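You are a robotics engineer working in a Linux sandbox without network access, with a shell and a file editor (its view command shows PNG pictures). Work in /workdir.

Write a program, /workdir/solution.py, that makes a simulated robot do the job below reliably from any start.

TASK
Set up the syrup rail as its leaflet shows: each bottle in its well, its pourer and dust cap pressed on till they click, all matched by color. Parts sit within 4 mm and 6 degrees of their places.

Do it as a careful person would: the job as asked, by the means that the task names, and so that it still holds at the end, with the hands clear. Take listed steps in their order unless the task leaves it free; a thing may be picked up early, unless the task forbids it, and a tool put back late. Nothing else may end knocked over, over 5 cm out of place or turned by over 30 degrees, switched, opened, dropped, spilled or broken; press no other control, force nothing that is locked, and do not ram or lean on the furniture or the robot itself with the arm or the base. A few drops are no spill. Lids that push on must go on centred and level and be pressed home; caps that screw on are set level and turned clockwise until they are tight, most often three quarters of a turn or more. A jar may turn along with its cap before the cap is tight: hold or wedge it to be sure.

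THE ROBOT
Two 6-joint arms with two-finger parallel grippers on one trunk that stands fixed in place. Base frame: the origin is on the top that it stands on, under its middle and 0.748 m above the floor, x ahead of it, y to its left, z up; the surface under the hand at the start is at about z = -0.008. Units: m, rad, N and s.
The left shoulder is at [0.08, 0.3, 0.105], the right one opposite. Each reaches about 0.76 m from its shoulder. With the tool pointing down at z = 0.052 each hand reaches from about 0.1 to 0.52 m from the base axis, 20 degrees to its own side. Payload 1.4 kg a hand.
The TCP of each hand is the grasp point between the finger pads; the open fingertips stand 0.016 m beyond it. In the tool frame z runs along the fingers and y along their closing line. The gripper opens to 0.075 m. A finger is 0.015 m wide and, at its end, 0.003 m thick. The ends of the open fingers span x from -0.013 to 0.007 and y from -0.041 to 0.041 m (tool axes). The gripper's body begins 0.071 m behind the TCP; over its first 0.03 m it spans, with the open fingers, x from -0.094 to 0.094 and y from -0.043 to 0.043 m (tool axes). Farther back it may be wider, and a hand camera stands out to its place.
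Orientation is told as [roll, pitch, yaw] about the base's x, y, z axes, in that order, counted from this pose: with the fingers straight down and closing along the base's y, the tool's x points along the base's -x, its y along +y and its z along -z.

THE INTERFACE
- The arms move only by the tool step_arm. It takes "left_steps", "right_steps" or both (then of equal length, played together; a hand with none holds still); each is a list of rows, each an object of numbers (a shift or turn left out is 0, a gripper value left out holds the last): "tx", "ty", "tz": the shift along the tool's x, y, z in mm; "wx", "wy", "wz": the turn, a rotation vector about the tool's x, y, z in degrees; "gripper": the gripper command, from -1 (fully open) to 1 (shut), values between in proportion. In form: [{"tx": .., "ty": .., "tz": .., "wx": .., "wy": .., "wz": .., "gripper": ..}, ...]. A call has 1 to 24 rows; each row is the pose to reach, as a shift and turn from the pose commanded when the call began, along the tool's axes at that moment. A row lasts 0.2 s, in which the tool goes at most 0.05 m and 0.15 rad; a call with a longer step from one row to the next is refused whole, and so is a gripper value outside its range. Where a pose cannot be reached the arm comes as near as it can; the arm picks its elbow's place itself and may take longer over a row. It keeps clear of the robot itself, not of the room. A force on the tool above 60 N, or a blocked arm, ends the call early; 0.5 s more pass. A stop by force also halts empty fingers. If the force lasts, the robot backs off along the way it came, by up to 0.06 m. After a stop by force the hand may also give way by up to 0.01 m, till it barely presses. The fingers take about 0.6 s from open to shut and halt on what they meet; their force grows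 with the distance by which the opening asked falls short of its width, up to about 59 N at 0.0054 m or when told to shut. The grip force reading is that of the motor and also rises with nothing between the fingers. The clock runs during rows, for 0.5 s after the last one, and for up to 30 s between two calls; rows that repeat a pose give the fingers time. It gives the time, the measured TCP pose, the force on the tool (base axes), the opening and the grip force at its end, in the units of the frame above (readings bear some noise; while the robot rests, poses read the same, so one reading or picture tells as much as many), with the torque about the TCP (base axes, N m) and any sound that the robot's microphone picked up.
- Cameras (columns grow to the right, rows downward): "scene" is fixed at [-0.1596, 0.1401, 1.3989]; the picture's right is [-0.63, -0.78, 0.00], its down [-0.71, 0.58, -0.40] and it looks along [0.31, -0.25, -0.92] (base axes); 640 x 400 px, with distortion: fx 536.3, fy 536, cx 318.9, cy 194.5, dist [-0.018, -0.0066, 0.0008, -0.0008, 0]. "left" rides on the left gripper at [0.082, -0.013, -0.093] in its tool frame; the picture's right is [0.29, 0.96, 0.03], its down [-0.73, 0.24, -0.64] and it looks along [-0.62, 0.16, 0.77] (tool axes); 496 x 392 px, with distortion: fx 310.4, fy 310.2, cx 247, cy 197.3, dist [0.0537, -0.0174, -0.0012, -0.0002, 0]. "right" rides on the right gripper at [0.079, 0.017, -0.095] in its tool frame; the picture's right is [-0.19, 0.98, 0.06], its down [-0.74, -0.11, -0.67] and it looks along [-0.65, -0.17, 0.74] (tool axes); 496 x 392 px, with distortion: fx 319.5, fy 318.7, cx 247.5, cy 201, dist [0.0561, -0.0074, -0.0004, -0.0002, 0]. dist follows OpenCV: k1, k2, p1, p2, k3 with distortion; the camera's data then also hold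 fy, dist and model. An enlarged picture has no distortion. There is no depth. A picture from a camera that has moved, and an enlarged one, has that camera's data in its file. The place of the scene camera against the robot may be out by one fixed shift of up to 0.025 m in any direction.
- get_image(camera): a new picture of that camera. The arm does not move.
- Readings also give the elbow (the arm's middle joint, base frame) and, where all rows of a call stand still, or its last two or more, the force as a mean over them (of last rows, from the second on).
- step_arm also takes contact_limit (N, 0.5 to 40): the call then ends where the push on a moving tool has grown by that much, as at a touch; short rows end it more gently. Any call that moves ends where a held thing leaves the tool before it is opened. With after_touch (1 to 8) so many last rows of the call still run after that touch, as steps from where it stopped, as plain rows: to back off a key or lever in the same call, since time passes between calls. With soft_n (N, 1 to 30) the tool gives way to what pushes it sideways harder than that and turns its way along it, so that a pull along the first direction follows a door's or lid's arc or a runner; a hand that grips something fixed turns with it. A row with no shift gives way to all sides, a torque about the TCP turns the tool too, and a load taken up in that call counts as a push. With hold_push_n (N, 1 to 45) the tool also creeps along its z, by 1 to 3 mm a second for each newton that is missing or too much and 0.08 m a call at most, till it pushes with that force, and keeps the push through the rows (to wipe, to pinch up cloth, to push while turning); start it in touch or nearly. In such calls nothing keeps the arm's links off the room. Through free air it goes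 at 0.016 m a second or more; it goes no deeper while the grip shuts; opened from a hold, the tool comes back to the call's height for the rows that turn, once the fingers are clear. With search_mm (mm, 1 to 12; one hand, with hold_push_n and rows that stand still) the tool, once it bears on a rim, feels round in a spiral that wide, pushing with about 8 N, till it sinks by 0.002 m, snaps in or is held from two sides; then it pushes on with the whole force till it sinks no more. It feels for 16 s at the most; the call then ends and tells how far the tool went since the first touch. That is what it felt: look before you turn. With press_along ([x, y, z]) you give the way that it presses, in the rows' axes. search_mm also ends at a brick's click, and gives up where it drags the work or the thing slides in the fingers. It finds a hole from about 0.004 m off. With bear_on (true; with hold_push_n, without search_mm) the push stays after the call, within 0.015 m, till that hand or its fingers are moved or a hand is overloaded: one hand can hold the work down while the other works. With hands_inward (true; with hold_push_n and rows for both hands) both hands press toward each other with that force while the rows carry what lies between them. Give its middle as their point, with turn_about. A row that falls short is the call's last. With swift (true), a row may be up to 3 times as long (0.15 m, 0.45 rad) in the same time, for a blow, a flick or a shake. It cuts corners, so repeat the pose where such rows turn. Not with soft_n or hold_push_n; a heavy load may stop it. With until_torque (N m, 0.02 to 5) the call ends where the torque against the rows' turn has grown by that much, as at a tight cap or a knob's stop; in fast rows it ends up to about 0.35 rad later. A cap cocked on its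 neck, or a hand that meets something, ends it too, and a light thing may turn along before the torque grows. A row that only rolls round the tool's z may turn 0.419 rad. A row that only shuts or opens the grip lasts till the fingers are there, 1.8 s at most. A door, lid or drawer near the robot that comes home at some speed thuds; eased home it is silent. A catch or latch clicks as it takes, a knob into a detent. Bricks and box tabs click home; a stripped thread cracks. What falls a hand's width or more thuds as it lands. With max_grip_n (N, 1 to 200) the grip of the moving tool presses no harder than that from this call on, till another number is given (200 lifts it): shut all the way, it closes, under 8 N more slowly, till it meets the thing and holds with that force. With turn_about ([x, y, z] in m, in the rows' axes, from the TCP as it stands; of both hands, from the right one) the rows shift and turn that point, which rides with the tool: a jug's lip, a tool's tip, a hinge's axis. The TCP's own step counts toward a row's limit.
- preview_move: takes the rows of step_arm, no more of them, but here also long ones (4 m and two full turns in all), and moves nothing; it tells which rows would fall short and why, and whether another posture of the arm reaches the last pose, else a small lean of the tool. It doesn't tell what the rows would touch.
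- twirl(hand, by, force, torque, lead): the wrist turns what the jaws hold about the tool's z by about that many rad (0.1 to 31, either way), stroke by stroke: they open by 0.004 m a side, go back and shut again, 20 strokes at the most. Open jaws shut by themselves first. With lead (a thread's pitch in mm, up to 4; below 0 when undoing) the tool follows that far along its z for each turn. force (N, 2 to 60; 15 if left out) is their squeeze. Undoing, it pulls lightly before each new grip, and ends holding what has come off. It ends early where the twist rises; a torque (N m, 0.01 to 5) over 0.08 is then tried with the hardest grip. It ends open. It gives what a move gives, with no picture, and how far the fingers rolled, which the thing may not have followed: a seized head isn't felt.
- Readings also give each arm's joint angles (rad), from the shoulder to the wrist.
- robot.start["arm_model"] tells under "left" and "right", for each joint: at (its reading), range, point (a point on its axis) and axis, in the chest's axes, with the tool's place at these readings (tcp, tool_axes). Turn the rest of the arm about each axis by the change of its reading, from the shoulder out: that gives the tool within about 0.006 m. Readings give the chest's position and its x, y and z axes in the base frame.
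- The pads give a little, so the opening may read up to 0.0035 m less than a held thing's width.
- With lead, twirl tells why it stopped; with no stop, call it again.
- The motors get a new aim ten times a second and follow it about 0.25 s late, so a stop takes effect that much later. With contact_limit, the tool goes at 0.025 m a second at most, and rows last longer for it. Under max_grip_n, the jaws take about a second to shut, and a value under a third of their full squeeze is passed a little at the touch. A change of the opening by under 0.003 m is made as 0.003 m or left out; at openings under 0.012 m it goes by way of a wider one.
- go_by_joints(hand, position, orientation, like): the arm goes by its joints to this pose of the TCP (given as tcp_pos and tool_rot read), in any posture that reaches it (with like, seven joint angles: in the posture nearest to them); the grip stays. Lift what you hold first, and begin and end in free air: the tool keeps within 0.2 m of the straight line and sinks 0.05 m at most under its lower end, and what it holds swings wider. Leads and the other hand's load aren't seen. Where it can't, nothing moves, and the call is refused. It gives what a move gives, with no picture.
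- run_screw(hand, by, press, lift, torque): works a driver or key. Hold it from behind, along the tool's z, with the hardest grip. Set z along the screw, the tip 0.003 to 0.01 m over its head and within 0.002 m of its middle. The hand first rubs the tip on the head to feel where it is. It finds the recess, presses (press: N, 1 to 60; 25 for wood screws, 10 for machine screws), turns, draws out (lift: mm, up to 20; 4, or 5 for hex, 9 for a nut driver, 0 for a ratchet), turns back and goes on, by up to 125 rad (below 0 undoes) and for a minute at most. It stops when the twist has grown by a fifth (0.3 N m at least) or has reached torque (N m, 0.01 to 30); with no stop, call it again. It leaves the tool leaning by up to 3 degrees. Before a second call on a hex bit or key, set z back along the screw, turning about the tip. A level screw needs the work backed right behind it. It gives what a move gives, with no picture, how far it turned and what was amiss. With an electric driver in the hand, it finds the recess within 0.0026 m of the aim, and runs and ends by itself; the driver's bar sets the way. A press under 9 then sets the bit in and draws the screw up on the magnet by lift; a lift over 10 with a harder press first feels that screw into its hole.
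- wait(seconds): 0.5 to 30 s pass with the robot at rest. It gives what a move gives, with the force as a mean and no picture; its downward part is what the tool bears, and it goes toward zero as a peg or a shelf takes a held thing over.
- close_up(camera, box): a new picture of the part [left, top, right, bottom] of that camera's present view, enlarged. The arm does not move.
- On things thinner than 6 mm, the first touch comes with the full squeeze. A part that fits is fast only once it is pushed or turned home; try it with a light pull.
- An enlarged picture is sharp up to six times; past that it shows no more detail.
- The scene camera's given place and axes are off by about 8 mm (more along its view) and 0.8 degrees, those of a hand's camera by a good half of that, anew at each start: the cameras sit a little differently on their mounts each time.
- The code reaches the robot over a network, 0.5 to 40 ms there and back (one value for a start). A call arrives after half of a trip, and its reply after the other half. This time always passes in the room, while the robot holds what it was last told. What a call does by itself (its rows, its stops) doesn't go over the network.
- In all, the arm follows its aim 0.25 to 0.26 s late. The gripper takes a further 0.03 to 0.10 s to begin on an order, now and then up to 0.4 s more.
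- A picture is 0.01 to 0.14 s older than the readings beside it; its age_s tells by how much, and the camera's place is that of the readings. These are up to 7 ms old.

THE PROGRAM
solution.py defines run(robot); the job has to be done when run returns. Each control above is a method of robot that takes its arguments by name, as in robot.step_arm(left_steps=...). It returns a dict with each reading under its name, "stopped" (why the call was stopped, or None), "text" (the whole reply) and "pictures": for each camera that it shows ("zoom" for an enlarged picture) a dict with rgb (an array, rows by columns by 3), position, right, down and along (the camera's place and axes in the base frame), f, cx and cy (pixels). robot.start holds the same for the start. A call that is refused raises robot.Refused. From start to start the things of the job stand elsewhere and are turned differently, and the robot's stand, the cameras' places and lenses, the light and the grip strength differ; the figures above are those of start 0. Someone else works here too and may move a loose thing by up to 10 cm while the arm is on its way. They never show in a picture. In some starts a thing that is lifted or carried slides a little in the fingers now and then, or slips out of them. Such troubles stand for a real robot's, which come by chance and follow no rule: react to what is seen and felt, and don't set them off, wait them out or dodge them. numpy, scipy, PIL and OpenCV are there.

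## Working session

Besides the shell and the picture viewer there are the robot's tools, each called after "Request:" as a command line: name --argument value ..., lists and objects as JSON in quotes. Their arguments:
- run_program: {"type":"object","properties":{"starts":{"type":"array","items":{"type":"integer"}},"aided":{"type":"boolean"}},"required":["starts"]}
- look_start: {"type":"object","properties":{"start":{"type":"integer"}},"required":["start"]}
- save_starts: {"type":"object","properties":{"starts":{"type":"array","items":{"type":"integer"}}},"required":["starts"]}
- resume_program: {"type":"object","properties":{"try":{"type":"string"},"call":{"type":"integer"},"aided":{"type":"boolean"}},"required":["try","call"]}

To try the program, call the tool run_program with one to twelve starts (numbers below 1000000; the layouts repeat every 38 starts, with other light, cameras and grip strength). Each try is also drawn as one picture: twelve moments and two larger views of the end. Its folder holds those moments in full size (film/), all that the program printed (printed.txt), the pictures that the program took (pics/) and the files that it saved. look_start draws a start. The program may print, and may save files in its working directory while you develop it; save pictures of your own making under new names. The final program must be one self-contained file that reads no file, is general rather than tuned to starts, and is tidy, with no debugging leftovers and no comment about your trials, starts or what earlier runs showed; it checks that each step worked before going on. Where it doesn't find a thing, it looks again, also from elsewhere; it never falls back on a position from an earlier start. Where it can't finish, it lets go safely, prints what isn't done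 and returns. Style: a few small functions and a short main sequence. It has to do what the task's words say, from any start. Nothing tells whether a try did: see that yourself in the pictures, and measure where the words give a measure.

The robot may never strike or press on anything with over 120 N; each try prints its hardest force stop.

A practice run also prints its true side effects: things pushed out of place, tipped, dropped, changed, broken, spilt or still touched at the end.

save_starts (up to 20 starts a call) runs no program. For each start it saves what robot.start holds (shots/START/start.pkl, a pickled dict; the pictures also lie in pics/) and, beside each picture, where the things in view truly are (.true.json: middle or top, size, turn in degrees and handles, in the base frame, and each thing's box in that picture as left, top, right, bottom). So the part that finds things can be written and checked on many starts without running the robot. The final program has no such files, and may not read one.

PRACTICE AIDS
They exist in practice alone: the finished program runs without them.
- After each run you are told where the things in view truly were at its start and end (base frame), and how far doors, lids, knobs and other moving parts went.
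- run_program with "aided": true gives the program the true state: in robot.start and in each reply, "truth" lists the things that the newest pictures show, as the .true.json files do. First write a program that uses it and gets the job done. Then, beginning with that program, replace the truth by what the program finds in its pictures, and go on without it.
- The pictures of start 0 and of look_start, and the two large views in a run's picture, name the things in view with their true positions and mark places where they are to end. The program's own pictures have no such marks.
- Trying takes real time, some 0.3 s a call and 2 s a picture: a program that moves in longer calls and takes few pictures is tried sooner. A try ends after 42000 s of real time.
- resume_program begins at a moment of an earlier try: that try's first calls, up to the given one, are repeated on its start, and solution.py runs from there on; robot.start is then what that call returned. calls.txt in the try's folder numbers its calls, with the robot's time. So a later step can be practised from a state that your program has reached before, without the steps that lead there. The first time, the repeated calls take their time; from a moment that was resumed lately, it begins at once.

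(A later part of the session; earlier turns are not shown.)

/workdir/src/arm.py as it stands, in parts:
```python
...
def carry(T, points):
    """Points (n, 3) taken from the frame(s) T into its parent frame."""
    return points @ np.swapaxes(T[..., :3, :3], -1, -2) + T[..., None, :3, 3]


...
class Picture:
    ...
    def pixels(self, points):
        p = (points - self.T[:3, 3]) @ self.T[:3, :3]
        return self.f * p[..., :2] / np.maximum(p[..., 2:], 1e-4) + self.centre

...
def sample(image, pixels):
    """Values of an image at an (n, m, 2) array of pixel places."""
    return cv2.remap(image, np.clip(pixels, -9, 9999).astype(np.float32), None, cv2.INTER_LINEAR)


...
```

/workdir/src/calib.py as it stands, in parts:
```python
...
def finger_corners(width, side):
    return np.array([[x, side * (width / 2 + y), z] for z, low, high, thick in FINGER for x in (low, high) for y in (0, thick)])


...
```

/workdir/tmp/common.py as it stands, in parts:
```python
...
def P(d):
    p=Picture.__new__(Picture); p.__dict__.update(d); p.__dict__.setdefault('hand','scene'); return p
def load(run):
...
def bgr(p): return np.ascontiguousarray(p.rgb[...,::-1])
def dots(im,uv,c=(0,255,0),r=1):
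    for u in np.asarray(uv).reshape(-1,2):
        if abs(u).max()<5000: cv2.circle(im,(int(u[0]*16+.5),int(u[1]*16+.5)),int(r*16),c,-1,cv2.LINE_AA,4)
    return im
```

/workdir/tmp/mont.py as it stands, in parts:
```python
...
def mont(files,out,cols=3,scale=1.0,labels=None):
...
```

```bash
cd /workdir && cat src/arm.py
```

```text
# ---------------------------------------------------------------- solids and clearance

class Trouble(Exception):
    """A step that did not work."""


def twist(v):
    """Pose from a shift and a rotation vector."""
    v = np.asarray(v, float)
    return pose(Rot.from_rotvec(v[..., 3:]).as_matrix(), v[..., :3])


def shifted(T, by):
    return pose(T[..., :3, :3], T[..., :3, 3] + by)


def carry(T, points):
    """Points (n, 3) taken from the frame(s) T into its parent frame."""
    return points @ np.swapaxes(T[..., :3, :3], -1, -2) + T[..., None, :3, 3]


def frame(origin, z, toward=(0.8, 0.6, 0.001)):
    """Pose with the given z axis, whose x axis is as near as can be to `toward`."""
    z = unit(z)
    y = unit(np.cross(z, toward))
    return pose(np.stack(np.broadcast_arrays(np.cross(y, z), y, z), -1), origin)


def flat(x, y, z, yaw):
    return twist([x, y, z, 0, 0, yaw])


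class Solid:
    """A box (three half sizes) or a cylinder (radius, half height) about `middle` in the frame T."""

    def __init__(self, T, middle, half):
        self.R, self.middle, self.half = T[:3, :3], T[:3, :3] @ middle + T[:3, 3], np.array(half)

    def distance(self, points):
        p = (points - self.middle) @ self.R
        if len(self.half) == 2:
            p = np.stack([np.hypot(p[..., 0], p[..., 1]), p[..., 2]], -1)
        d = np.abs(p) - self.half
        return np.sqrt((np.maximum(d, 0) ** 2).sum(-1)) + np.minimum(d.max(-1), 0)


def rod(a, b, radius):
    return Solid(frame((a + b) / 2, b - a), [0, 0, 0], [radius, np.linalg.norm(b - a) / 2 + 0.8 * radius])


# A finger's sections: z, least x, greatest x and thickness (tool axes).
FINGER = np.array([[0.016, -0.004, 0.003, 0.003], [0.008, -0.009, 0.005, 0.004], [0.0, -0.013, 0.007, 0.006],
                   [-0.012, -0.020, 0.008, 0.009], [-0.026, -0.028, 0.009, 0.013], [-0.042, -0.038, 0.010, 0.019],
                   [-0.060, -0.075, 0.011, 0.026]])


def hand_balls(width, mount):
    """Balls (x, y, z, radius in tool axes) that fill the fingers, the gripper's body and its camera."""
    balls = [[x, side * (width + thick) / 2, z - 0.0015, thick / 2] for z, low, high, thick in FINGER
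             for side in (-1, 1) for x in np.linspace(low + thick / 2, high - thick / 2, 3)]
    balls += [[x, y, -0.088, 0.02] for x in (-0.078, -0.044, -0.01) for y in (-0.028, 0.028)]
    lens = mount[:3, 3] - 0.012 * mount[:3, 2]
    balls += [[*lens, 0.02]] + [[*p, 0.012] for p in np.linspace(lens, [-0.02, 0, -0.13], 5)[1:-1]]
    return np.array(balls + [[-0.044, 0, z, 0.034] for z in (-0.12, -0.15, -0.18)])


# ---------------------------------------------------------------- pictures

class Picture:
    """An undistorted picture with its camera's pose."""

    def __init__(self, data, T):
        self.rgb, self.f, self.centre, self.T = data["rgb"], data["f"], np.array([data["cx"], data["cy"]]), T

    def pixels(self, points):
        p = (points - self.T[:3, 3]) @ self.T[:3, :3]
        return self.f * p[..., :2] / np.maximum(p[..., 2:], 1e-4) + self.centre

    def rays(self, pixels):
        d = (np.asarray(pixels, float) - self.centre) / self.f
        return unit(np.concatenate([d, np.ones_like(d[..., :1])], -1)) @ self.T[:3, :3].T


def camera_pose(data):
    return pose(Rot.from_matrix(np.array([data["right"], data["down"], data["along"]]).T).as_matrix(), data["position"])


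def sample(image, pixels):
    """Values of an image at an (n, m, 2) array of pixel places."""
    return cv2.remap(image, np.clip(pixels, -9, 9999).astype(np.float32), None, cv2.INTER_LINEAR)


# ---------------------------------------------------------------- one arm

STIFFNESS = np.array([80.0, 80.0, 80.0, 10.0, 10.0, 10.0])
GIVE = np.array([0.0008, 0.0045, 0.002])
FRICTION = np.array([0.007, 0.014, 0.016, 0.021, 0.014, 0.009])


def weight_torques(hand, q):
    """Rough torque of the arm's own weight about each joint."""
    T, P, axes = chain(hand, q)
    x, z = T[..., :3, 0], T[..., :3, 2]
    masses = [(1.2, 2, (P[..., 1, :] + P[..., 2, :]) / 2), (1.0, 3, (P[..., 2, :] + P[..., 3, :]) / 2),
              (0.4, 4, P[..., 4, :]), (1.0, 6, P[..., 4, :] + 0.06 * z + 0.012 * x)]
    return sum((np.cross(at[..., None, :] - P, -9.81 * kg * UP) * axes).sum(-1) * (np.arange(6) < joints)
               for kg, joints, at in masses)


class Arm:
    """Moves one arm in true joint angles, which differ from the motors' readings by a calibrated error."""

    def __init__(self, robot, name, room):
        self.robot, self.name, self.room = robot, name, room
        self.lens = robot.start["pictures"][name]
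        self.command = np.delete(robot.start["arm_model"][name]["at"], 2)
        self.told_mount = np.linalg.inv(chain(name, self.command)[0]) @ camera_pose(self.lens)
        self.mount = self.told_mount
        self.zero_error, self.give, self.sag = np.zeros(6), GIVE, np.zeros(6)
        self.held = None
        self.note(robot.start)
        self.reset_command()

    def note(self, reply):
        """Take the joint angles from a reply, sharpened by the finer reading of the tool's place."""
        q = read_joints(reply, self.name)
        J = jacobian(self.name, q)
        miss = np.array(reply[self.name + "_tcp_pos"]) - chain(self.name, q)[0][:3, 3]
        self.reading = q + J.T @ np.linalg.solve(J @ J.T + 0.03 * np.eye(3), miss)
        self.width = reply[self.name + "_width"]
        self.reply = reply

    def error(self, q, command):
        """True joint angles less the read ones: a zero error, and bending and play under the load."""
        load = weight_torques(self.name, q) - STIFFNESS * (command - q)
        return self.zero_error + np.repeat(self.give[:2], 3) * load + self.give[2] * np.tanh(load / 0.2)

    @property
    def q(self):
        return self.reading + self.error(self.reading, self.command)

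    @property
    def T(self):
        return chain(self.name, self.q)[0]

    def solve(self, T):
        return inverse(self.name, T, self.zero_error)

    def reset_command(self):
        """Command the place where the arm is, so that the commanded pose is known again."""
        self.command = np.clip(self.reading + self.sag, Q_LOW + 0.005, Q_HIGH - 0.005)
        T = chain(self.name, self.command)[0]
        angles = Rot.from_matrix(T[:3, :3] @ DOWN_POSE).as_euler("xyz")
        self.note(self.robot.go_by_joints(hand=self.name, position=T[:3, 3].tolist(), orientation=angles.tolist(),
                                          like=np.insert(self.command, 2, 0).tolist()))

    def play(self, path, **options):
        """Send true joint angles as rows; gives the replies' text."""
        rough = path - self.zero_error
        path = np.clip(path - self.error(rough, rough + self.sag) + self.sag, Q_LOW + 0.005, Q_HIGH - 0.005)
        text = ""
        for part in np.array_split(path, (len(path) + 23) // 24):
            steps = np.linalg.inv(chain(self.name, self.command)[0]) @ chain(self.name, part)[0]
            numbers = np.c_[steps[:, :3, 3] * 1000, Rot.from_matrix(steps[:, :3, :3]).as_rotvec(degrees=True)]
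            rows = [dict(zip(("tx", "ty", "tz", "wx", "wy", "wz"), row)) for row in numbers.tolist()]
            self.note(self.robot.step_arm(**{self.name + "_steps": rows}, **options))
            self.command = part[-1]
            text += self.reply["text"]
            why = self.reply["stopped"]
            if why:
                self.reset_command()
                raise Trouble(f"the {self.name} arm was stopped: {why}")
        return text

    def set_grip(self, width, **options):
        rows = [{"gripper": float(np.clip(1 - 2 * width / 0.075, -1, 1))}]
        self.note(self.robot.step_arm(**{self.name + "_steps": rows}, **options))

    def solids(self):
        T, P, _ = chain(self.name, self.q)
        return [rod(P[0] - 0.08 * UP, P[0], 0.055), rod(P[1], P[2], 0.05), rod(P[2], P[3], 0.065),
                rod(P[3], P[4], 0.08), Solid(T, [0.005, 0, -0.07], [0.105, 0.065, 0.09])]

    def clearance(self, q, width=None, skip=(), load=None):
        """Least distance of the arm and its load from everything else, for joint angles (n, 6)."""
        T, P, axes = chain(self.name, q)
        balls = hand_balls(self.width if width is None else width, self.mount)
        if load is None and self.held is not None:
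            load = self.held.balls()
        if load is not None:
            balls = np.r_[load, balls]
        hand = carry(T, balls[:, :3])
        along = lambda a, b, u: P[:, a, None] + np.array(u)[:, None] * (P[:, b, None] - P[:, a, None])
        motor = P[:, 4] + 0.06 * SIDE[self.name] * axes[:, 4]
        points = np.concatenate([hand, along(2, 3, [0, 0.25, 0.5, 0.75, 1]), motor[:, None]], 1)
        radii = np.r_[balls[:, 3], 0.05, 0.04, 0.035, 0.035, 0.04, 0.04]
        gaps = [(solid.distance(points) - radii).min(1) for solid in self.room.solids(self, skip)]
        own = np.concatenate([P[:, :1] - 0.06 * UP, along(1, 2, [0, 0.2, 0.4, 0.6, 0.8, 1]), along(2, 3, [0.3, 0.55])], 1)
        apart = np.linalg.norm(hand[:, :-3, None] - own[:, None], axis=-1) - balls[:-3, 3, None] - 0.05
        return np.min(gaps + [apart.min((1, 2))], 0)

    def route(self, goal, room=0.025):
        """Corners of a free way in joint space, from a lazily checked graph of random postures."""
        ends = np.array([self.q, goal])
        least = np.minimum(self.clearance(ends) - 0.002, room)

        def free(a, b):
            q = np.linspace(a, b, 3 + int(np.abs(b - a) @ SWING / 0.012))
            need = (least + 0.15 * np.abs(q[:, None] - ends) @ SWING).min(1)
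            return (self.clearance(q) > np.minimum(need, room)).all()

        if free(*ends):
            return ends
        for spread in (0.15, 0.3, 0.5, 0.8):
            q = ends[0] + np.clip(RANDOM.uniform(-0.4, 1.4, (400, 1)), 0, 1) * (goal - ends[0])
            q = np.clip(q + spread * RANDOM.normal([0, -0.5, -0.5, 0, 0, 0], 1, (400, 6)), Q_LOW + 0.25, Q_HIGH - 0.25)
            q[:, 2] = np.maximum(q[:, 2], 0.6)
            nodes = np.r_[ends, q[self.clearance(q) > room + 0.005][:40]]
            cost = np.linalg.norm((nodes[:, None] - nodes) * SWING, axis=-1) + 0.03
            for _ in range(150):
                before = dijkstra(cost, indices=1, return_predecessors=True)[1]
                if before[0] < 0:
                    break
                way = [0]
                while way[-1] != 1:
                    way.append(before[way[-1]])
                blocked = [(a, b) for a, b in zip(way, way[1:]) if not free(nodes[a], nodes[b])]
                if not blocked:
                    return nodes[way]
                for a, b in blocked:
                    cost[a, b] = cost[b, a] = 0
        raise Trouble(f"the {self.name} arm has no free way")

    def paced(self, q, speed):
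        """Rows along a finely given path, eased at both ends."""
        T = chain(self.name, q)[0]
        steps = np.linalg.inv(T[:-1]) @ T[1:]
        rows = np.max([np.linalg.norm(steps[:, :3, 3], axis=1) / (0.2 * speed), np.abs(np.diff(q, axis=0)).max(1) / 0.22,
                       Rot.from_matrix(steps[:, :3, :3]).magnitude() / 0.26], 0)
        clock = np.r_[0, np.cumsum(rows + 1e-9)]
        pace = np.r_[0.5, np.ones(int(clock[-1])), 0.5]
        times = np.cumsum(pace) / pace.sum() * clock[-1]
        return np.stack([np.interp(times, clock, joint) for joint in q.T], 1)

    def go(self, goal):
        """Travel to joint angles by a free way."""
        corners = self.route(goal)
        self.play(np.concatenate([self.paced(np.linspace(a, b, 30), 0.25) for a, b in zip(corners, corners[1:])]), swift=True)

    def tremble(self, q, sizes):
        """Rows that shake the joints free of their friction while the tool keeps nearly still."""
        signs = np.array(list(itertools.product((1, -1), repeat=6)))[:32] * FRICTION
        best = signs[np.argmin(np.linalg.norm(signs @ jacobian(self.name, q).T, axis=1))]
        return (sizes * (-1.0) ** np.arange(len(sizes)))[:, None] * best

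    def settle(self, q):
        self.play(q + self.tremble(q, np.r_[np.linspace(3, 1.2, 8), 0]), swift=True)

    def look(self, target=None, radius=None):
        """A picture of the hand's camera: all that it sees, or enlarged about a target."""
        size = np.array(self.lens["rgb"].shape[1::-1])
        box = np.r_[0, 0, size]
        if target is not None:
            whole = Picture(self.lens, self.T @ self.mount)
            half = np.clip(whole.f * radius / np.linalg.norm(target - whole.T[:3, 3]), 33, size[1] / 2) * size / size[1]
            middle = np.clip(whole.pixels(target), half, size - half)
            box = np.r_[middle - half, middle + half]
        data = self.robot.close_up(camera=self.name, box=np.round(box).astype(int).tolist())["pictures"]["zoom"]
        reading = inverse(self.name, camera_pose(data) @ np.linalg.inv(self.told_mount))[0]
        picture = Picture(data, chain(self.name, reading + self.error(reading, self.command))[0] @ self.mount)
        picture.hand, picture.reading, picture.command, picture.width = self.name, reading, self.command, self.width
        return picture

    def viewpoints(self, target, near, far, count=6000):
        """Random postures in which the camera sees the target ahead of the fingertips, and the camera's places."""
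        back = unit(RANDOM.normal(size=(count, 3)) + 0.7 * UP)
        eyes = target + back * RANDOM.uniform(near, far, (count, 1))
        sight = frame(np.zeros(3), RANDOM.uniform([-0.2, -0.42, 1], [0.2, -0.3, 1], (count, 3)))
        cameras = frame(eyes, -back, RANDOM.normal(size=(count, 3))) @ np.linalg.inv(sight)
        q, margin = self.solve(cameras @ np.linalg.inv(self.mount))
        good = np.flatnonzero((margin > 0.08) & (np.sin(q[:, 4]) > 0.4) & (np.abs(q[:, 0]) < 2) & (back[:, 2] > 0))[:600]
        good = good[self.clearance(q[good]) > 0.03] if len(good) else good
        return q[good], eyes[good]
```

```bash
cd /workdir && cat src/calib.py src/exp3.py tmp/common.py tmp/mont.py tmp/tr.py
```

```text
# ---------------------------------------------------------------- calibration on the leaflet's print

def finger_corners(width, side):
    return np.array([[x, side * (width / 2 + y), z] for z, low, high, thick in FINGER for x in (low, high) for y in (0, thick)])


def clear_of_fingers(picture, mount, margin):
    """Mask of the pixels of a hand's picture that its own gripper does not cover."""
    covered = np.zeros(picture.rgb.shape[:2], np.uint8)
    T = picture.T @ np.linalg.inv(mount)
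    blocks = [finger_corners(picture.width, side)[i:i + 8] for side in (-1, 1) for i in range(0, 4 * len(FINGER) - 4, 4)]
    blocks.append(np.array(list(itertools.product((-0.1, 0.012), (-0.07, 0.07), (-0.058, -0.075)))))
    for corners in blocks:
        grown = (corners[:, None] + margin * np.r_[np.eye(3), -np.eye(3)]).reshape(-1, 3)
        outline = np.clip(picture.pixels(carry(T, grown)), -20000, 20000)
        cv2.fillConvexPoly(covered, cv2.convexHull(np.round(outline).astype(np.int32)), 1)
    return covered == 0


def print_features(picture, sheet, mask):
    """SIFT features of the picture as seen square to the sheet: their pixels and descriptors."""
    u, v = np.meshgrid(np.arange(-0.36, 0.36, 0.0009), np.arange(-0.25, 0.25, 0.0009))
    pixels = picture.pixels(sheet[:3, 3] + u[..., None] * sheet[:3, 0] + v[..., None] * sheet[:3, 1])
    grey = sample(cv2.cvtColor(picture.rgb, cv2.COLOR_RGB2GRAY), pixels)
    inside = cv2.erode(sample(mask.astype(np.uint8), pixels), np.ones((9, 9), np.uint8))
    points, descriptors = cv2.SIFT_create(900, contrastThreshold=0.025).detectAndCompute(grey, inside)
    if len(points) < 30:
        return None
    return sample(pixels.astype(np.float32), np.array([[p.pt for p in points]]))[0], descriptors


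def common_points(a, b):
    """Pixels of the same spots of one plane in two sets of features, (n, 2, 2)."""
    likeness = unit(a[1]).astype(np.float32) @ unit(b[1]).astype(np.float32).T
    best = likeness.argmax(1)
    second, first = np.partition(likeness, -2, axis=1)[:, -2:].T
    clear = (1 - first < 0.6 * (1 - second)) & (likeness.argmax(0)[best] == np.arange(len(best)))
    pairs = np.stack([a[0][clear], b[0][best[clear]]], 1)
    if len(pairs) < 25:
        return pairs[:0]
    return pairs[cv2.findHomography(pairs[:, 0], pairs[:, 1], cv2.RANSAC, 0.8)[1].ravel() > 0]


def match_prints(pictures, sheet, arms):
    """Picture numbers (n, 2) and viewing rays in camera axes (n, 2, 3) of spots seen twice."""
    masks = [clear_of_fingers(p, arms[p.hand].mount, 0.005) if p.hand in arms else np.ones(p.rgb.shape[:2]) for p in pictures]
    features = [print_features(p, sheet, mask) for p, mask in zip(pictures, masks)]
    numbers, rays = [], []
    links = np.zeros(len(pictures))
    for i, j in RANDOM.permutation(list(itertools.combinations(range(len(pictures)), 2))):
        if features[i] and features[j] and min(links[i], links[j]) < 7:
            pairs = RANDOM.permutation(common_points(features[i], features[j]))[:30]
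            if len(pairs) >= 22:
                links[[i, j]] += 1
                numbers += [(i, j)] * len(pairs)
                rays += list(np.stack([pictures[k].rays(pairs[:, n]) @ pictures[k].T[:3, :3] for n, k in enumerate((i, j))], 1))
    return np.array(numbers), np.array(rays), links > 1


def fingertips(pictures, mount):
    """Viewing rays (camera axes) of the two open fingertips: the ends of what stays dark in all pictures."""
    picture = pictures[0]
    lightest = np.sort([cv2.cvtColor(p.rgb, cv2.COLOR_RGB2GRAY) for p in pictures], 0)[-5:-1].mean(0).astype(np.float32)
    T = picture.T @ np.linalg.inv(mount)
    steps = np.arange(-60, 61) * 0.0002
    rays = []
    for side in (-1, 1):
        tip = TIP * [1, side, 1]
        across = frame(tip, tip - mount[:3, 3], UP)
        points = tip - steps[:, None, None] * across[:3, 0] + steps[:, None] * across[:3, 1]
        patch = sample(lightest, picture.pixels(carry(T, points)))
        dark = patch < (np.percentile(patch[-20:], 8) + np.median(patch[:40])) / 2
        labels = cv2.connectedComponents(dark.astype(np.uint8))[1]
        finger = labels == 1 + np.argmax(np.bincount(labels[-1], minlength=2)[1:])
        row = np.argmax(finger.sum(1) >= 6)
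        column = np.average(np.arange(len(steps)), weights=finger[row:row + 6].sum(0) + 1e-9)
        end = tip - steps[row] * across[:3, 0] + np.interp(column, np.arange(len(steps)), steps) * across[:3, 1]
        rays.append(unit(end - mount[:3, 3]) @ mount[:3, :3])
    return np.array(rays)


TIP = np.array([0.0046, 0.0391, 0.016])
ARM_SPREAD = np.r_[0.02, 0.02, 0.02, 0.07, 0.07, 0.07, [0.003] * 3, [0.006] * 3, 0.4 * GIVE]


def calibrate(pictures, sheet, arms):
    """Fit each arm's joint errors and camera mount so that all pictures agree on the sheet's print.

    Gives the printed spots (n, 3), the scene camera's pose, and the remaining misfit in rad."""
    numbers, rays, linked = match_prints(pictures, sheet, arms)
    own = {name: [i for i, p in enumerate(pictures) if p.hand == name] for name in arms}
    if min(linked[i].sum() for i in own.values()) < 6:
        raise Trouble("the leaflet was seen too seldom")
    tips = {name: fingertips([pictures[i] for i in own[name]], arms[name].told_mount) for name in arms}
    readings = {name: np.array([[pictures[i].reading, pictures[i].command] for i in own[name]]).swapaxes(0, 1) for name in arms}
    spread = np.r_[ARM_SPREAD, ARM_SPREAD, [0.02] * 3, [0.015] * 3, 0.1, 0.3, 0.3, np.tile(NOISE, len(pictures))]

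    def spots(x):
        cameras = np.array([p.T for p in pictures]) @ twist(x[30:36])
        tip_miss = []
        for (name, arm), y in zip(arms.items(), x[:30].reshape(2, 15)):
            arm.zero_error, arm.mount, arm.give = y[:6], arm.told_mount @ twist(y[6:12]), GIVE + y[12:]
            q = readings[name][0] + arm.error(*readings[name]) + x[39:].reshape(-1, 6)[own[name]]
            cameras[own[name]] = chain(name, q)[0] @ arm.mount
            tip_miss.append(np.cross(carry(np.linalg.inv(arm.mount), TIP * [[1, -1, 1], [1, 1, 1]]), tips[name]))
        plane = sheet @ twist([0, 0, *x[36:39], 0])
        local = (np.linalg.inv(plane) @ cameras)[numbers]
        way = np.einsum("nkij,nkj->nki", local[..., :3, :3], rays)
        far = -local[..., 2, 3:] / way[..., 2:]
        on_plane = local[..., :3, 3] + far * way
        gain = np.abs(way[..., 2:] / far).min(1) / 0.0008
        return ((on_plane[:, 0] - on_plane[:, 1])[:, :2] * gain), np.ravel(tip_miss) / TIP_SD, carry(plane, on_plane.mean(1)), cameras

    def misfit(x):
        return np.concatenate([np.ravel(part) for part in spots(x * spread)[:2]])

    x = np.zeros(len(spread))
    for count, tolerance in [(39, t) for t in (300, 100, 30, 10, 10, 5, 5)] + [(len(x), t) for t in (5, 2)]:
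        miss = misfit(x)
        J = np.array([misfit(x + step) - miss for step in 1e-3 * np.eye(len(x))[:count]]).T * 1e3
        change = np.zeros(count)
        for _ in range(3):
            weighted = J.T / (1 + ((miss + J @ change) / tolerance) ** 2)
            change = -np.linalg.solve(weighted @ J + np.eye(count), weighted @ miss + x[:count])
        x[:count] += change
    miss, tm, printed, cameras = spots(x * spread)
    DEBUG.update(x=x*spread, sd=np.sqrt(np.diag(np.linalg.inv(weighted @ J + np.eye(count))))*spread, tips=tips, tm=tm*TIP_SD, linked=linked, n=len(miss))
    return printed[np.abs(miss).max(1) < 3], cameras[0], np.median(np.abs(miss))
DEBUG={}
TIP_SD=0.0004
NOISE=np.full(6,0.0015)
FLEX=np.zeros(6)

import pickle,time
class Room:
    def __init__(s):
        s.arms={}
        lean=twist([0.39,0,0,0,0.52,0])
        s.fixed=[Solid(np.eye(4),[.6,0,0],[.52,1.5,.15]),Solid(lean,[.2,0,0],[.2,.55,.30]),Solid(np.eye(4),[.75,0,0],[.2,.55,.26]),rod(np.zeros(3),np.array([-.1,0,.6]),.05),Solid(np.eye(4),[0,0,-.5],[2,2,.55])]
    def solids(s,arm,skip): return s.fixed+[x for a in s.arms.values() if a is not arm for x in a.solids()]
def run(robot):
    t0=time.time()
    room=Room()
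    for h in SIDE: room.arms[h]=Arm(robot,h,room)
    A=room.arms
    T={t['name']:np.array(t['centre']) for t in robot.start['truth']}
    park=np.array([-0.5,-0.6,1.9,1.0,1.57,0])
    for a in A.values():
        Tt=a.T@twist([0,0,0,0,-.3,0]); q=a.solve(shifted(Tt,[-.01,0,.09]))[0]
        a.play(a.paced(np.linspace(a.q,q,20),.15),swift=True)
    for a in A.values(): a.go(park)
    out=dict(scene=[],sweep=[],cal=[])
    for box in [[0,0,640,400]]+[[x,y,x+240,y+150] for x in(0,200,400) for y in(0,125,250)]:
        r=robot.close_up(camera='scene',box=box); d=r['pictures']['zoom']; out['scene'].append(Picture(d,camera_pose(d)).__dict__)
    truth={t['name']:t for t in robot.start['truth']}

    yl=T.get('syrup rail leaflet',T['syrup rail'])[1]
    for a in A.values():
        aim=np.array([.54,yl,.115])
        q,e=a.viewpoints(aim,.22,.5,30000); ok=(unit(e-aim)@[-.87,0,.5]>.6); q=q[ok]
        sel=[0]
        while len(sel)<22: sel.append(np.argmax(np.linalg.norm((q[:,None]-q[sel])*[1,1,1,1,1,.5],axis=-1).min(1)))
        q=list(q[sel]); print(ok.sum())
        while q:
            g=q.pop(int(np.argmin([np.abs(x-a.q).max() for x in q]))); a.go(g)
            a.note(robot.wait(seconds=1.0))
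            out['cal'].append(a.look())
            if len(q)%8==0: truth.update({t['name']:t for t in robot.get_image(camera=a.name)['truth']})
        a.go(park)
    d=out['scene'][0]; sc=Picture.__new__(Picture); sc.__dict__.update(d); sc.hand='scene'
    pts,cam,m=calibrate([sc]+out['cal'],frame([.54,yl,.12],[-.87,0,.5],[0,-1,0]),A)
    out['cal']=[p.__dict__ for p in out['cal']]; out['scam']=cam; out['pts']=pts
    def pic(a,*k):
        a.note(robot.wait(seconds=.5)); return a.look(*k).__dict__
    for a in A.values():
        sd=SIDE[a.name]
        for x,y in[(.15,.58),(.42,.58),(.55,.3),(.28,.33),(.42,.05),(.17,.05)]:
            p=np.array([x,y*sd,0]); q,e=a.viewpoints(p,.33,.45,20000)
            if not len(q): continue
            k=np.argmin(-unit(e-p)[:,2]*2+np.abs(q-a.q)@SWING*.5); a.go(q[k]); out['sweep'].append(pic(a))
            truth.update({t['name']:t for t in robot.get_image(camera=a.name)['truth']})
        a.go(park)
    L=truth['syrup rail leaflet']; F=flat(*L['centre'][:2],0,np.radians(L['yaw']+90))
    room.fixed=[Solid(np.eye(4),[.6,0,0],[.52,1.5,.065]),Solid(F@twist([-.095,0,0,0,.54,0]),[.1,0,.15],[.1,.21,.16])]+room.fixed[3:]
    for n,t in truth.items():
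        if n.endswith('bottle'): room.fixed.append(Solid(np.eye(4),t['centre'],[.03,.08]))
        if n=='green t-shirt': room.fixed.append(Solid(np.eye(4),t['centre'],[.15,.1]))
    out['close']=[]
    for a in A.values():
        for n,t in truth.items():
            k=n.split()[-1]
            if k not in (('bottle','rail') if a.name=='left' else('pourer','cap','rail')): continue
            p=np.array(t['centre']); near,far,rad={'bottle':(.22,.35,.08),'rail':(.28,.42,.2),'pourer':(.16,.26,.042),'cap':(.16,.26,.03)}[k]
            q,e=a.viewpoints(p,near,far,12000); b=unit(e-p)
            if not len(q): continue
            want=.65 if t['tilt']<20 and k!='rail' else .95
            k0=np.argmin(abs(b[:,2]-want)*2+np.abs(q-a.q)@SWING*.5)
            k1=np.argmin(abs(b[:,2]-want)*1+abs(np.arccos(np.clip(b@b[k0],-1,1))-.7)*2+np.abs(q-q[k0])@SWING*.5)
            for k in(k0,k1):
                try: a.go(q[k]); out['close'].append(dict(pic(a,p,rad),name=n))
                except Trouble as ex: print(ex)
        a.go(park)
    out.update(truth=truth,start=robot.start,mount={h:a.told_mount for h,a in A.items()},arms={h:dict(mount=a.mount,zero_error=a.zero_error,give=a.give) for h,a in A.items()})
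    pickle.dump(out,open('log.pkl','wb'))
    print(time.time()-t0,time.process_time(),' '*3000)
import sys,pickle,glob,time,types,os
sys.path[:0]=['/workdir/tmp']
os.environ.setdefault('OMP_NUM_THREADS','1');os.environ.setdefault('OPENBLAS_NUM_THREADS','1')
from mont import mont
for _f in ['kin','arm','calib','shapes','see','room','plan','job']:
    _p=f'/workdir/src/{_f}.py'
    if os.path.exists(_p): exec(compile(open(_p).read(),_p,'exec'))
np.set_printoptions(precision=2,suppress=True,linewidth=220)
def P(d):
    p=Picture.__new__(Picture); p.__dict__.update(d); p.__dict__.setdefault('hand','scene'); return p
def load(run):
    d=pickle.load(open(run+'/log.pkl','rb'))
    for k in('scene','sweep','cal'): d[k]=[P(x) for x in d[k]]
    arms={}
    for h in SIDE:
        a=Arm.__new__(Arm); a.name=h; a.told_mount=a.mount=d['mount'][h]; a.zero_error=np.zeros(6); a.give=GIVE; arms[h]=a
        if 'arms' in d: a.__dict__.update(d['arms'][h])
    d['arms']=arms
    return d
def bgr(p): return np.ascontiguousarray(p.rgb[...,::-1])
def dots(im,uv,c=(0,255,0),r=1):
    for u in np.asarray(uv).reshape(-1,2):
        if abs(u).max()<5000: cv2.circle(im,(int(u[0]*16+.5),int(u[1]*16+.5)),int(r*16),c,-1,cv2.LINE_AA,4)
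    return im
import sys,cv2,numpy as np
def mont(files,out,cols=3,scale=1.0,labels=None):
    ims=[cv2.imread(f) if isinstance(f,str) else f for f in files]
    h=max(i.shape[0] for i in ims);w=max(i.shape[1] for i in ims)
    rows=(len(ims)+cols-1)//cols
    M=np.zeros((rows*h,cols*w,3),np.uint8)
    for k,i in enumerate(ims):
        i=i.copy()
        l=labels[k] if labels else (files[k][-28:] if isinstance(files[k],str) else str(k))
        cv2.putText(i,l,(3,14),0,0.45,(0,0,0),3);cv2.putText(i,l,(3,14),0,0.45,(255,255,255),1)
        M[k//cols*h:k//cols*h+i.shape[0],k%cols*w:k%cols*w+i.shape[1]]=i
    if scale!=1: M=cv2.resize(M,None,fx=scale,fy=scale,interpolation=cv2.INTER_AREA if scale<1 else cv2.INTER_CUBIC)
    cv2.imwrite(out,M)
if __name__=='__main__':
    mont(sys.argv[4:],sys.argv[1],int(sys.argv[2]),float(sys.argv[3]))
import json,glob,os,pickle,numpy as np
def truth(s):
    T={}
    for c in ('scene','left','right'):
        for t in json.load(open(f'/workdir/shots/{s}/pics/000_{c}.true.json'))['things']: T[t['name']]=t
    return T
S=sorted(int(x) for x in os.listdir('/workdir/shots') if os.path.exists(f'/workdir/shots/{x}/start.pkl'))
if __name__=='__main__':
    for s in S:
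        T=truth(s); d=pickle.load(open(f'shots/{s}/start.pkl','rb'))
        g=lambda n:(f"{T[n]['centre']} {T[n]['yaw']}" if n in T else None)
        print(s,'rail',g('syrup rail'),T.get('syrup rail',{}).get('size'),'leaf',g('syrup rail leaflet'),'cam',d['pictures']['scene']['position'].round(2), d['pictures']['scene']['f'])
```

```bash
cd /workdir && cat > tmp/g1.py <<'EOF'
exec(open('/workdir/tmp/common.py').read())
d=load('runs/012_start17')
print(len(d['close']))
ims=[]
for c in d['close']:
    p=P(c); im=bgr(p)
    T=c['tool']
    print(c['name'],c['w'],p.rgb.shape,p.f, (np.linalg.inv(T)@p.T)[:3,3])
    for side in(-1,1): dots(im,p.pixels(carry(T,finger_corners(c['w'],side))),r=1.5)
    ims.append(im)
mont(ims,'tmp/a.png',4,1.0)
EOF
python3 tmp/g1.py
```

```text
17
own 0.0751 (388, 496, 3) 338.0 [ 0.07  0.02 -0.09]
own 0.0481 (388, 496, 3) 338.0 [ 0.07  0.02 -0.09]
own 0.0281 (388, 496, 3) 338.0 [ 0.07  0.02 -0.09]
own 0.0139 (388, 496, 3) 338.0 [ 0.07  0.02 -0.09]
own 0.0 (388, 496, 3) 338.0 [ 0.07  0.02 -0.09]
other 0.04 (388, 496, 3) 413.3 [ 0.32  0.01 -0.05]
other 0.04 (388, 496, 3) 1041.0 [ 0.32  0.01 -0.05]
other 0.04 (388, 496, 3) 354.4 [-0.    0.27 -0.05]
other 0.04 (388, 496, 3) 884.1 [-0.    0.27 -0.05]
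other 0.04 (388, 496, 3) 364.2 [-0.01 -0.27 -0.04]
other 0.04 (388, 496, 3) 887.8 [-0.01 -0.27 -0.04]
other 0.04 (388, 496, 3) 352.4 [-0.26 -0.   -0.05]
other 0.04 (388, 496, 3) 878.3 [-0.26 -0.   -0.05]
other 0.04 (388, 496, 3) 449.7 [-0.    0.    0.29]
other 0.04 (388, 496, 3) 1018.3 [-0.    0.    0.29]
other 0.04 (388, 496, 3) 361.1 [0.13 0.19 0.09]
other 0.04 (388, 496, 3) 842.9 [0.13 0.19 0.09]
```

View /workdir/tmp/a.png

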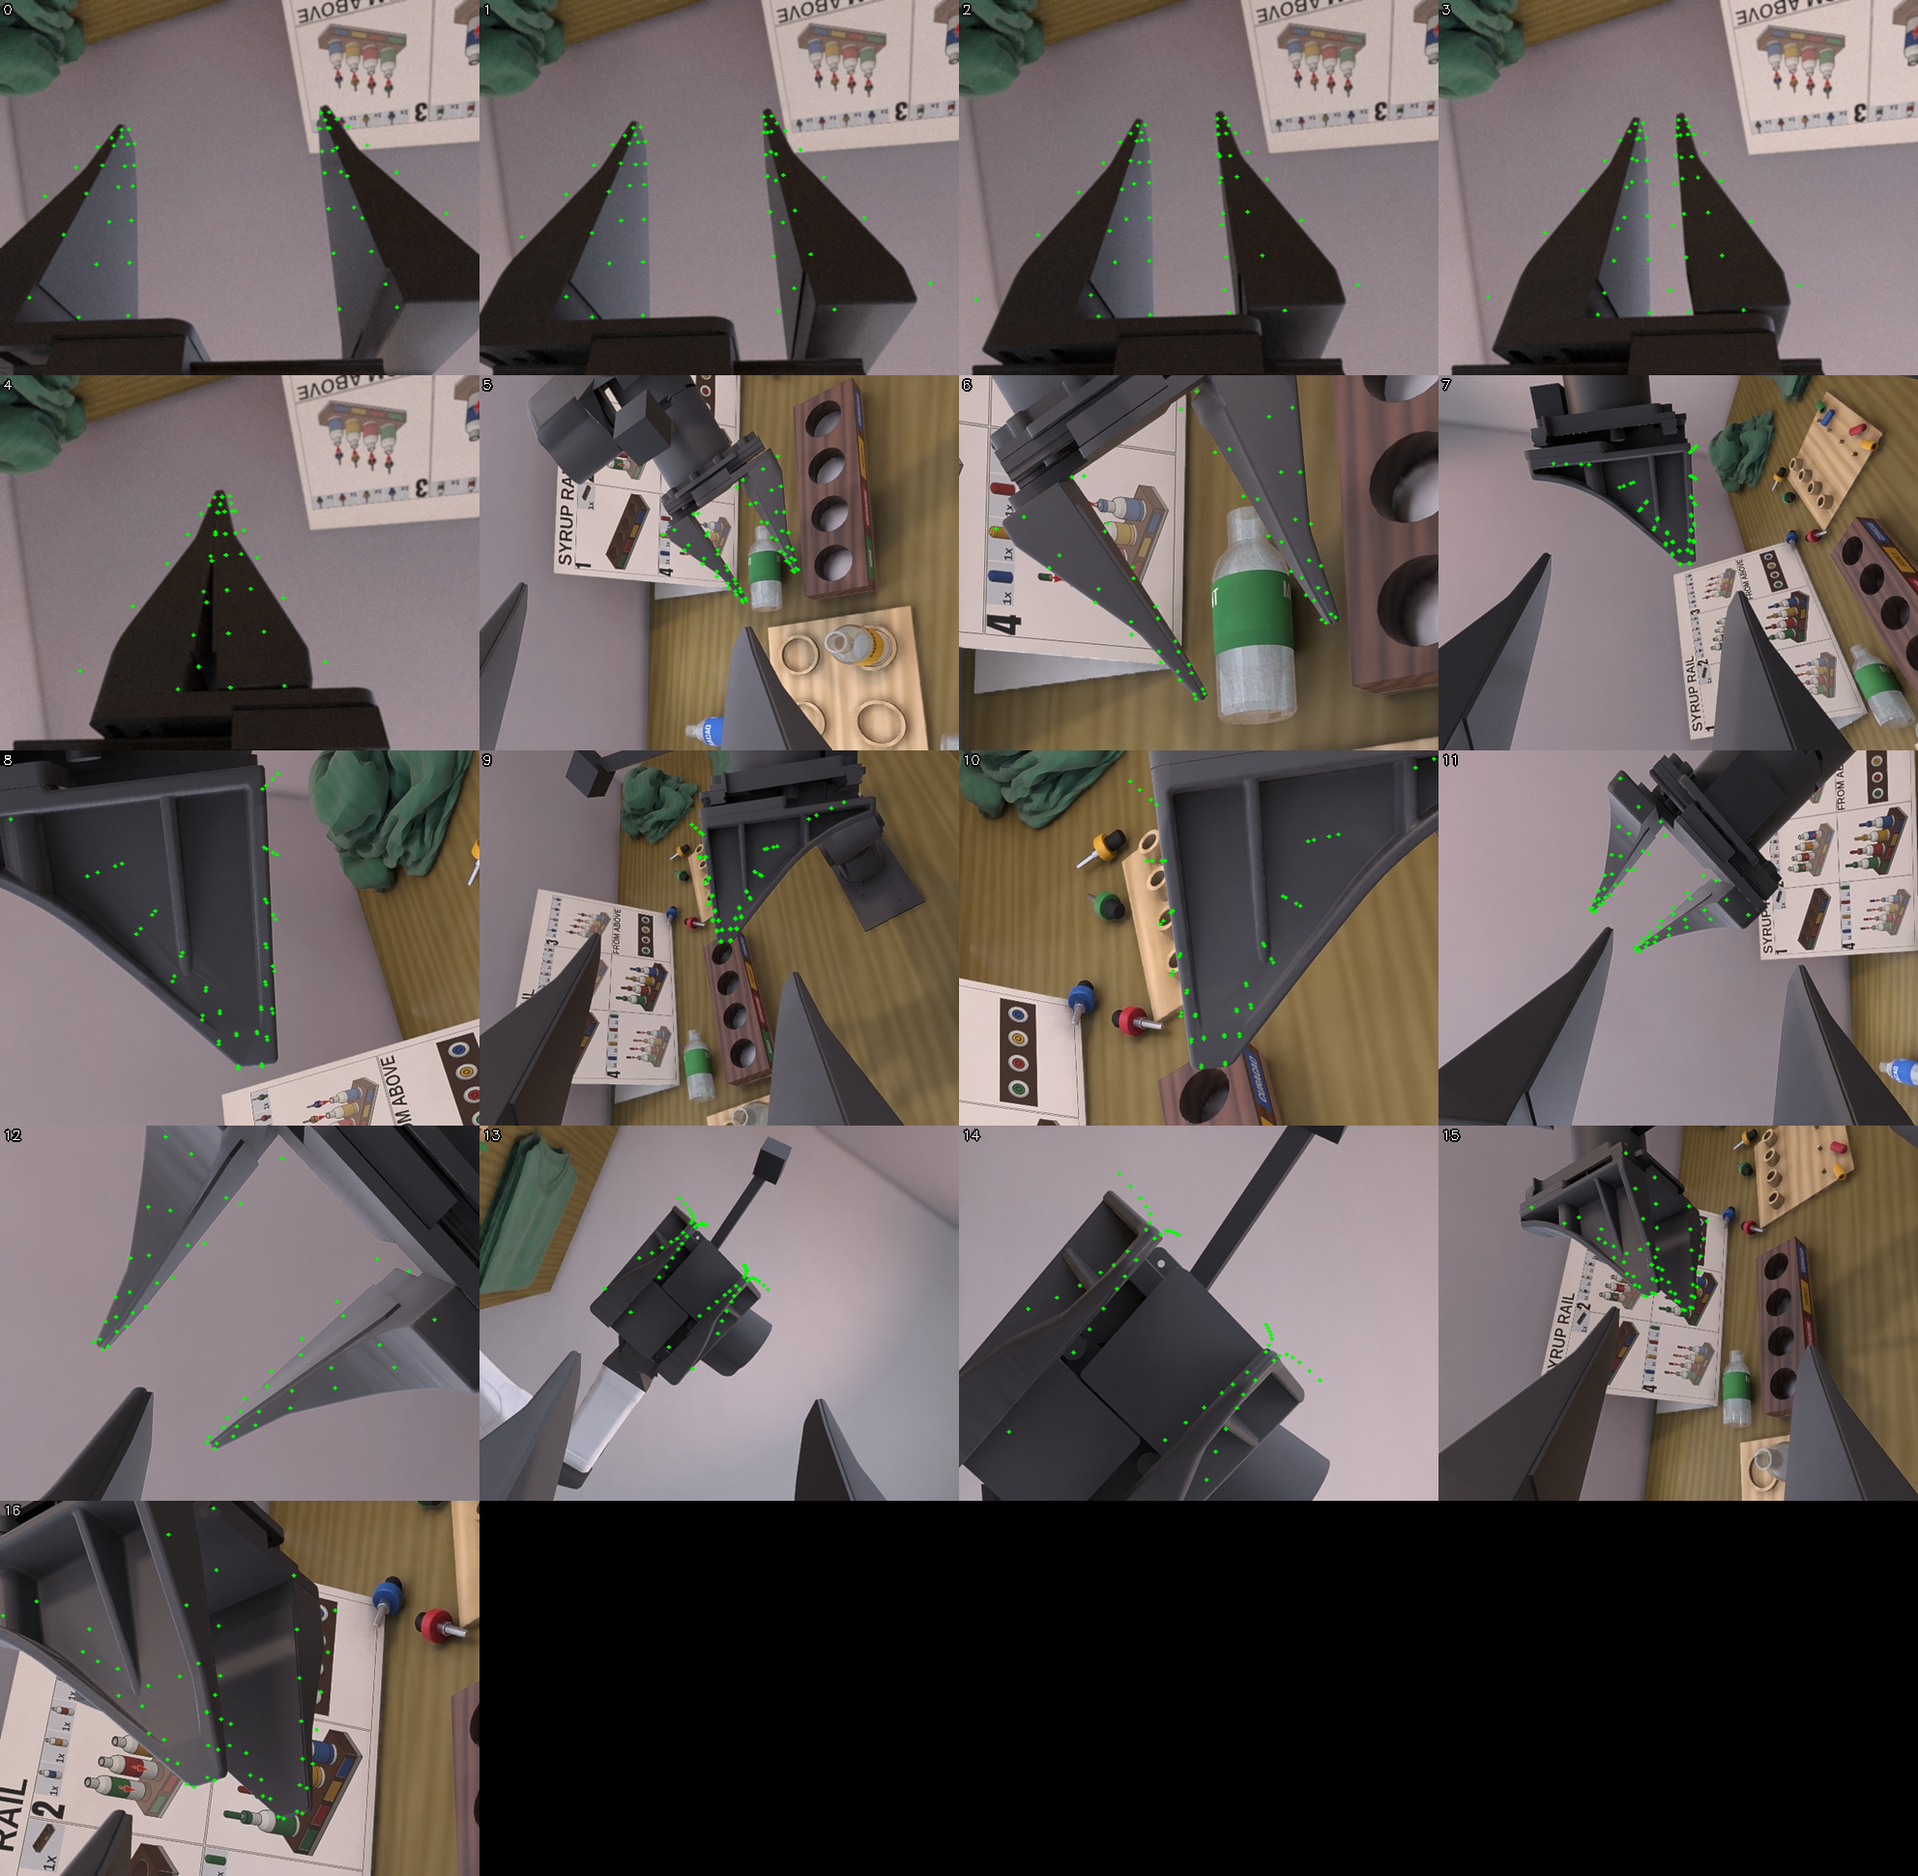

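```bash
cd /workdir && cat > tmp/g2.py <<'EOF'
exec(open('/workdir/tmp/common.py').read())
d=load('runs/012_start17')
C=d['close']
def rect(i,axes,fixed,ur,vr,res):
    c=C[i];p=P(c);T=c['tool']
    u,v=np.meshgrid(np.arange(*ur,res),np.arange(*vr,res))
    X=np.zeros(u.shape+(3,));X[...,axes[0]]=u;X[...,axes[1]]=v;X[...,3-sum(axes)]=fixed
    im=sample(bgr(p),p.pixels(X@T[:3,:3].T+T[:3,3]))
    im=(255*(im/255.)**.6).astype(np.uint8)
    st=.01 if res<.0003 else .02
    for a in np.arange(np.ceil(ur[0]/st)*st,ur[1],st):
        k=int(round((a-ur[0])/res)); im[::4,min(k,im.shape[1]-1)]=(0,255,0); cv2.putText(im,'%d'%round(a*1000),(k+2,30),0,.4,(0,0,255))
    for a in np.arange(np.ceil(vr[0]/st)*st,vr[1],st):
        k=int(round((a-vr[0])/res)); im[min(k,im.shape[0]-1),::4]=(0,255,0); cv2.putText(im,'%d'%round(a*1000),(2,k-2),0,.4,(0,0,255))
    return im
ims=[rect(8,(0,2),.023,(-.1,.02),(-.09,.03),.0002),rect(10,(0,2),-.023,(-.1,.02),(-.09,.03),.0002),rect(6,(1,2),0.0,(-.06,.06),(-.09,.03),.0002),
rect(7,(0,2),.02,(-.15,.15),(-.25,.05),.0005),rect(5,(1,2),-0.01,(-.15,.15),(-.25,.05),.0005),rect(13,(0,1),-.08,(-.15,.15),(-.15,.15),.0005)]
mont(ims,'tmp/a.png',3,1.0)
EOF
python3 tmp/g2.py
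```

```text
(no output)
```

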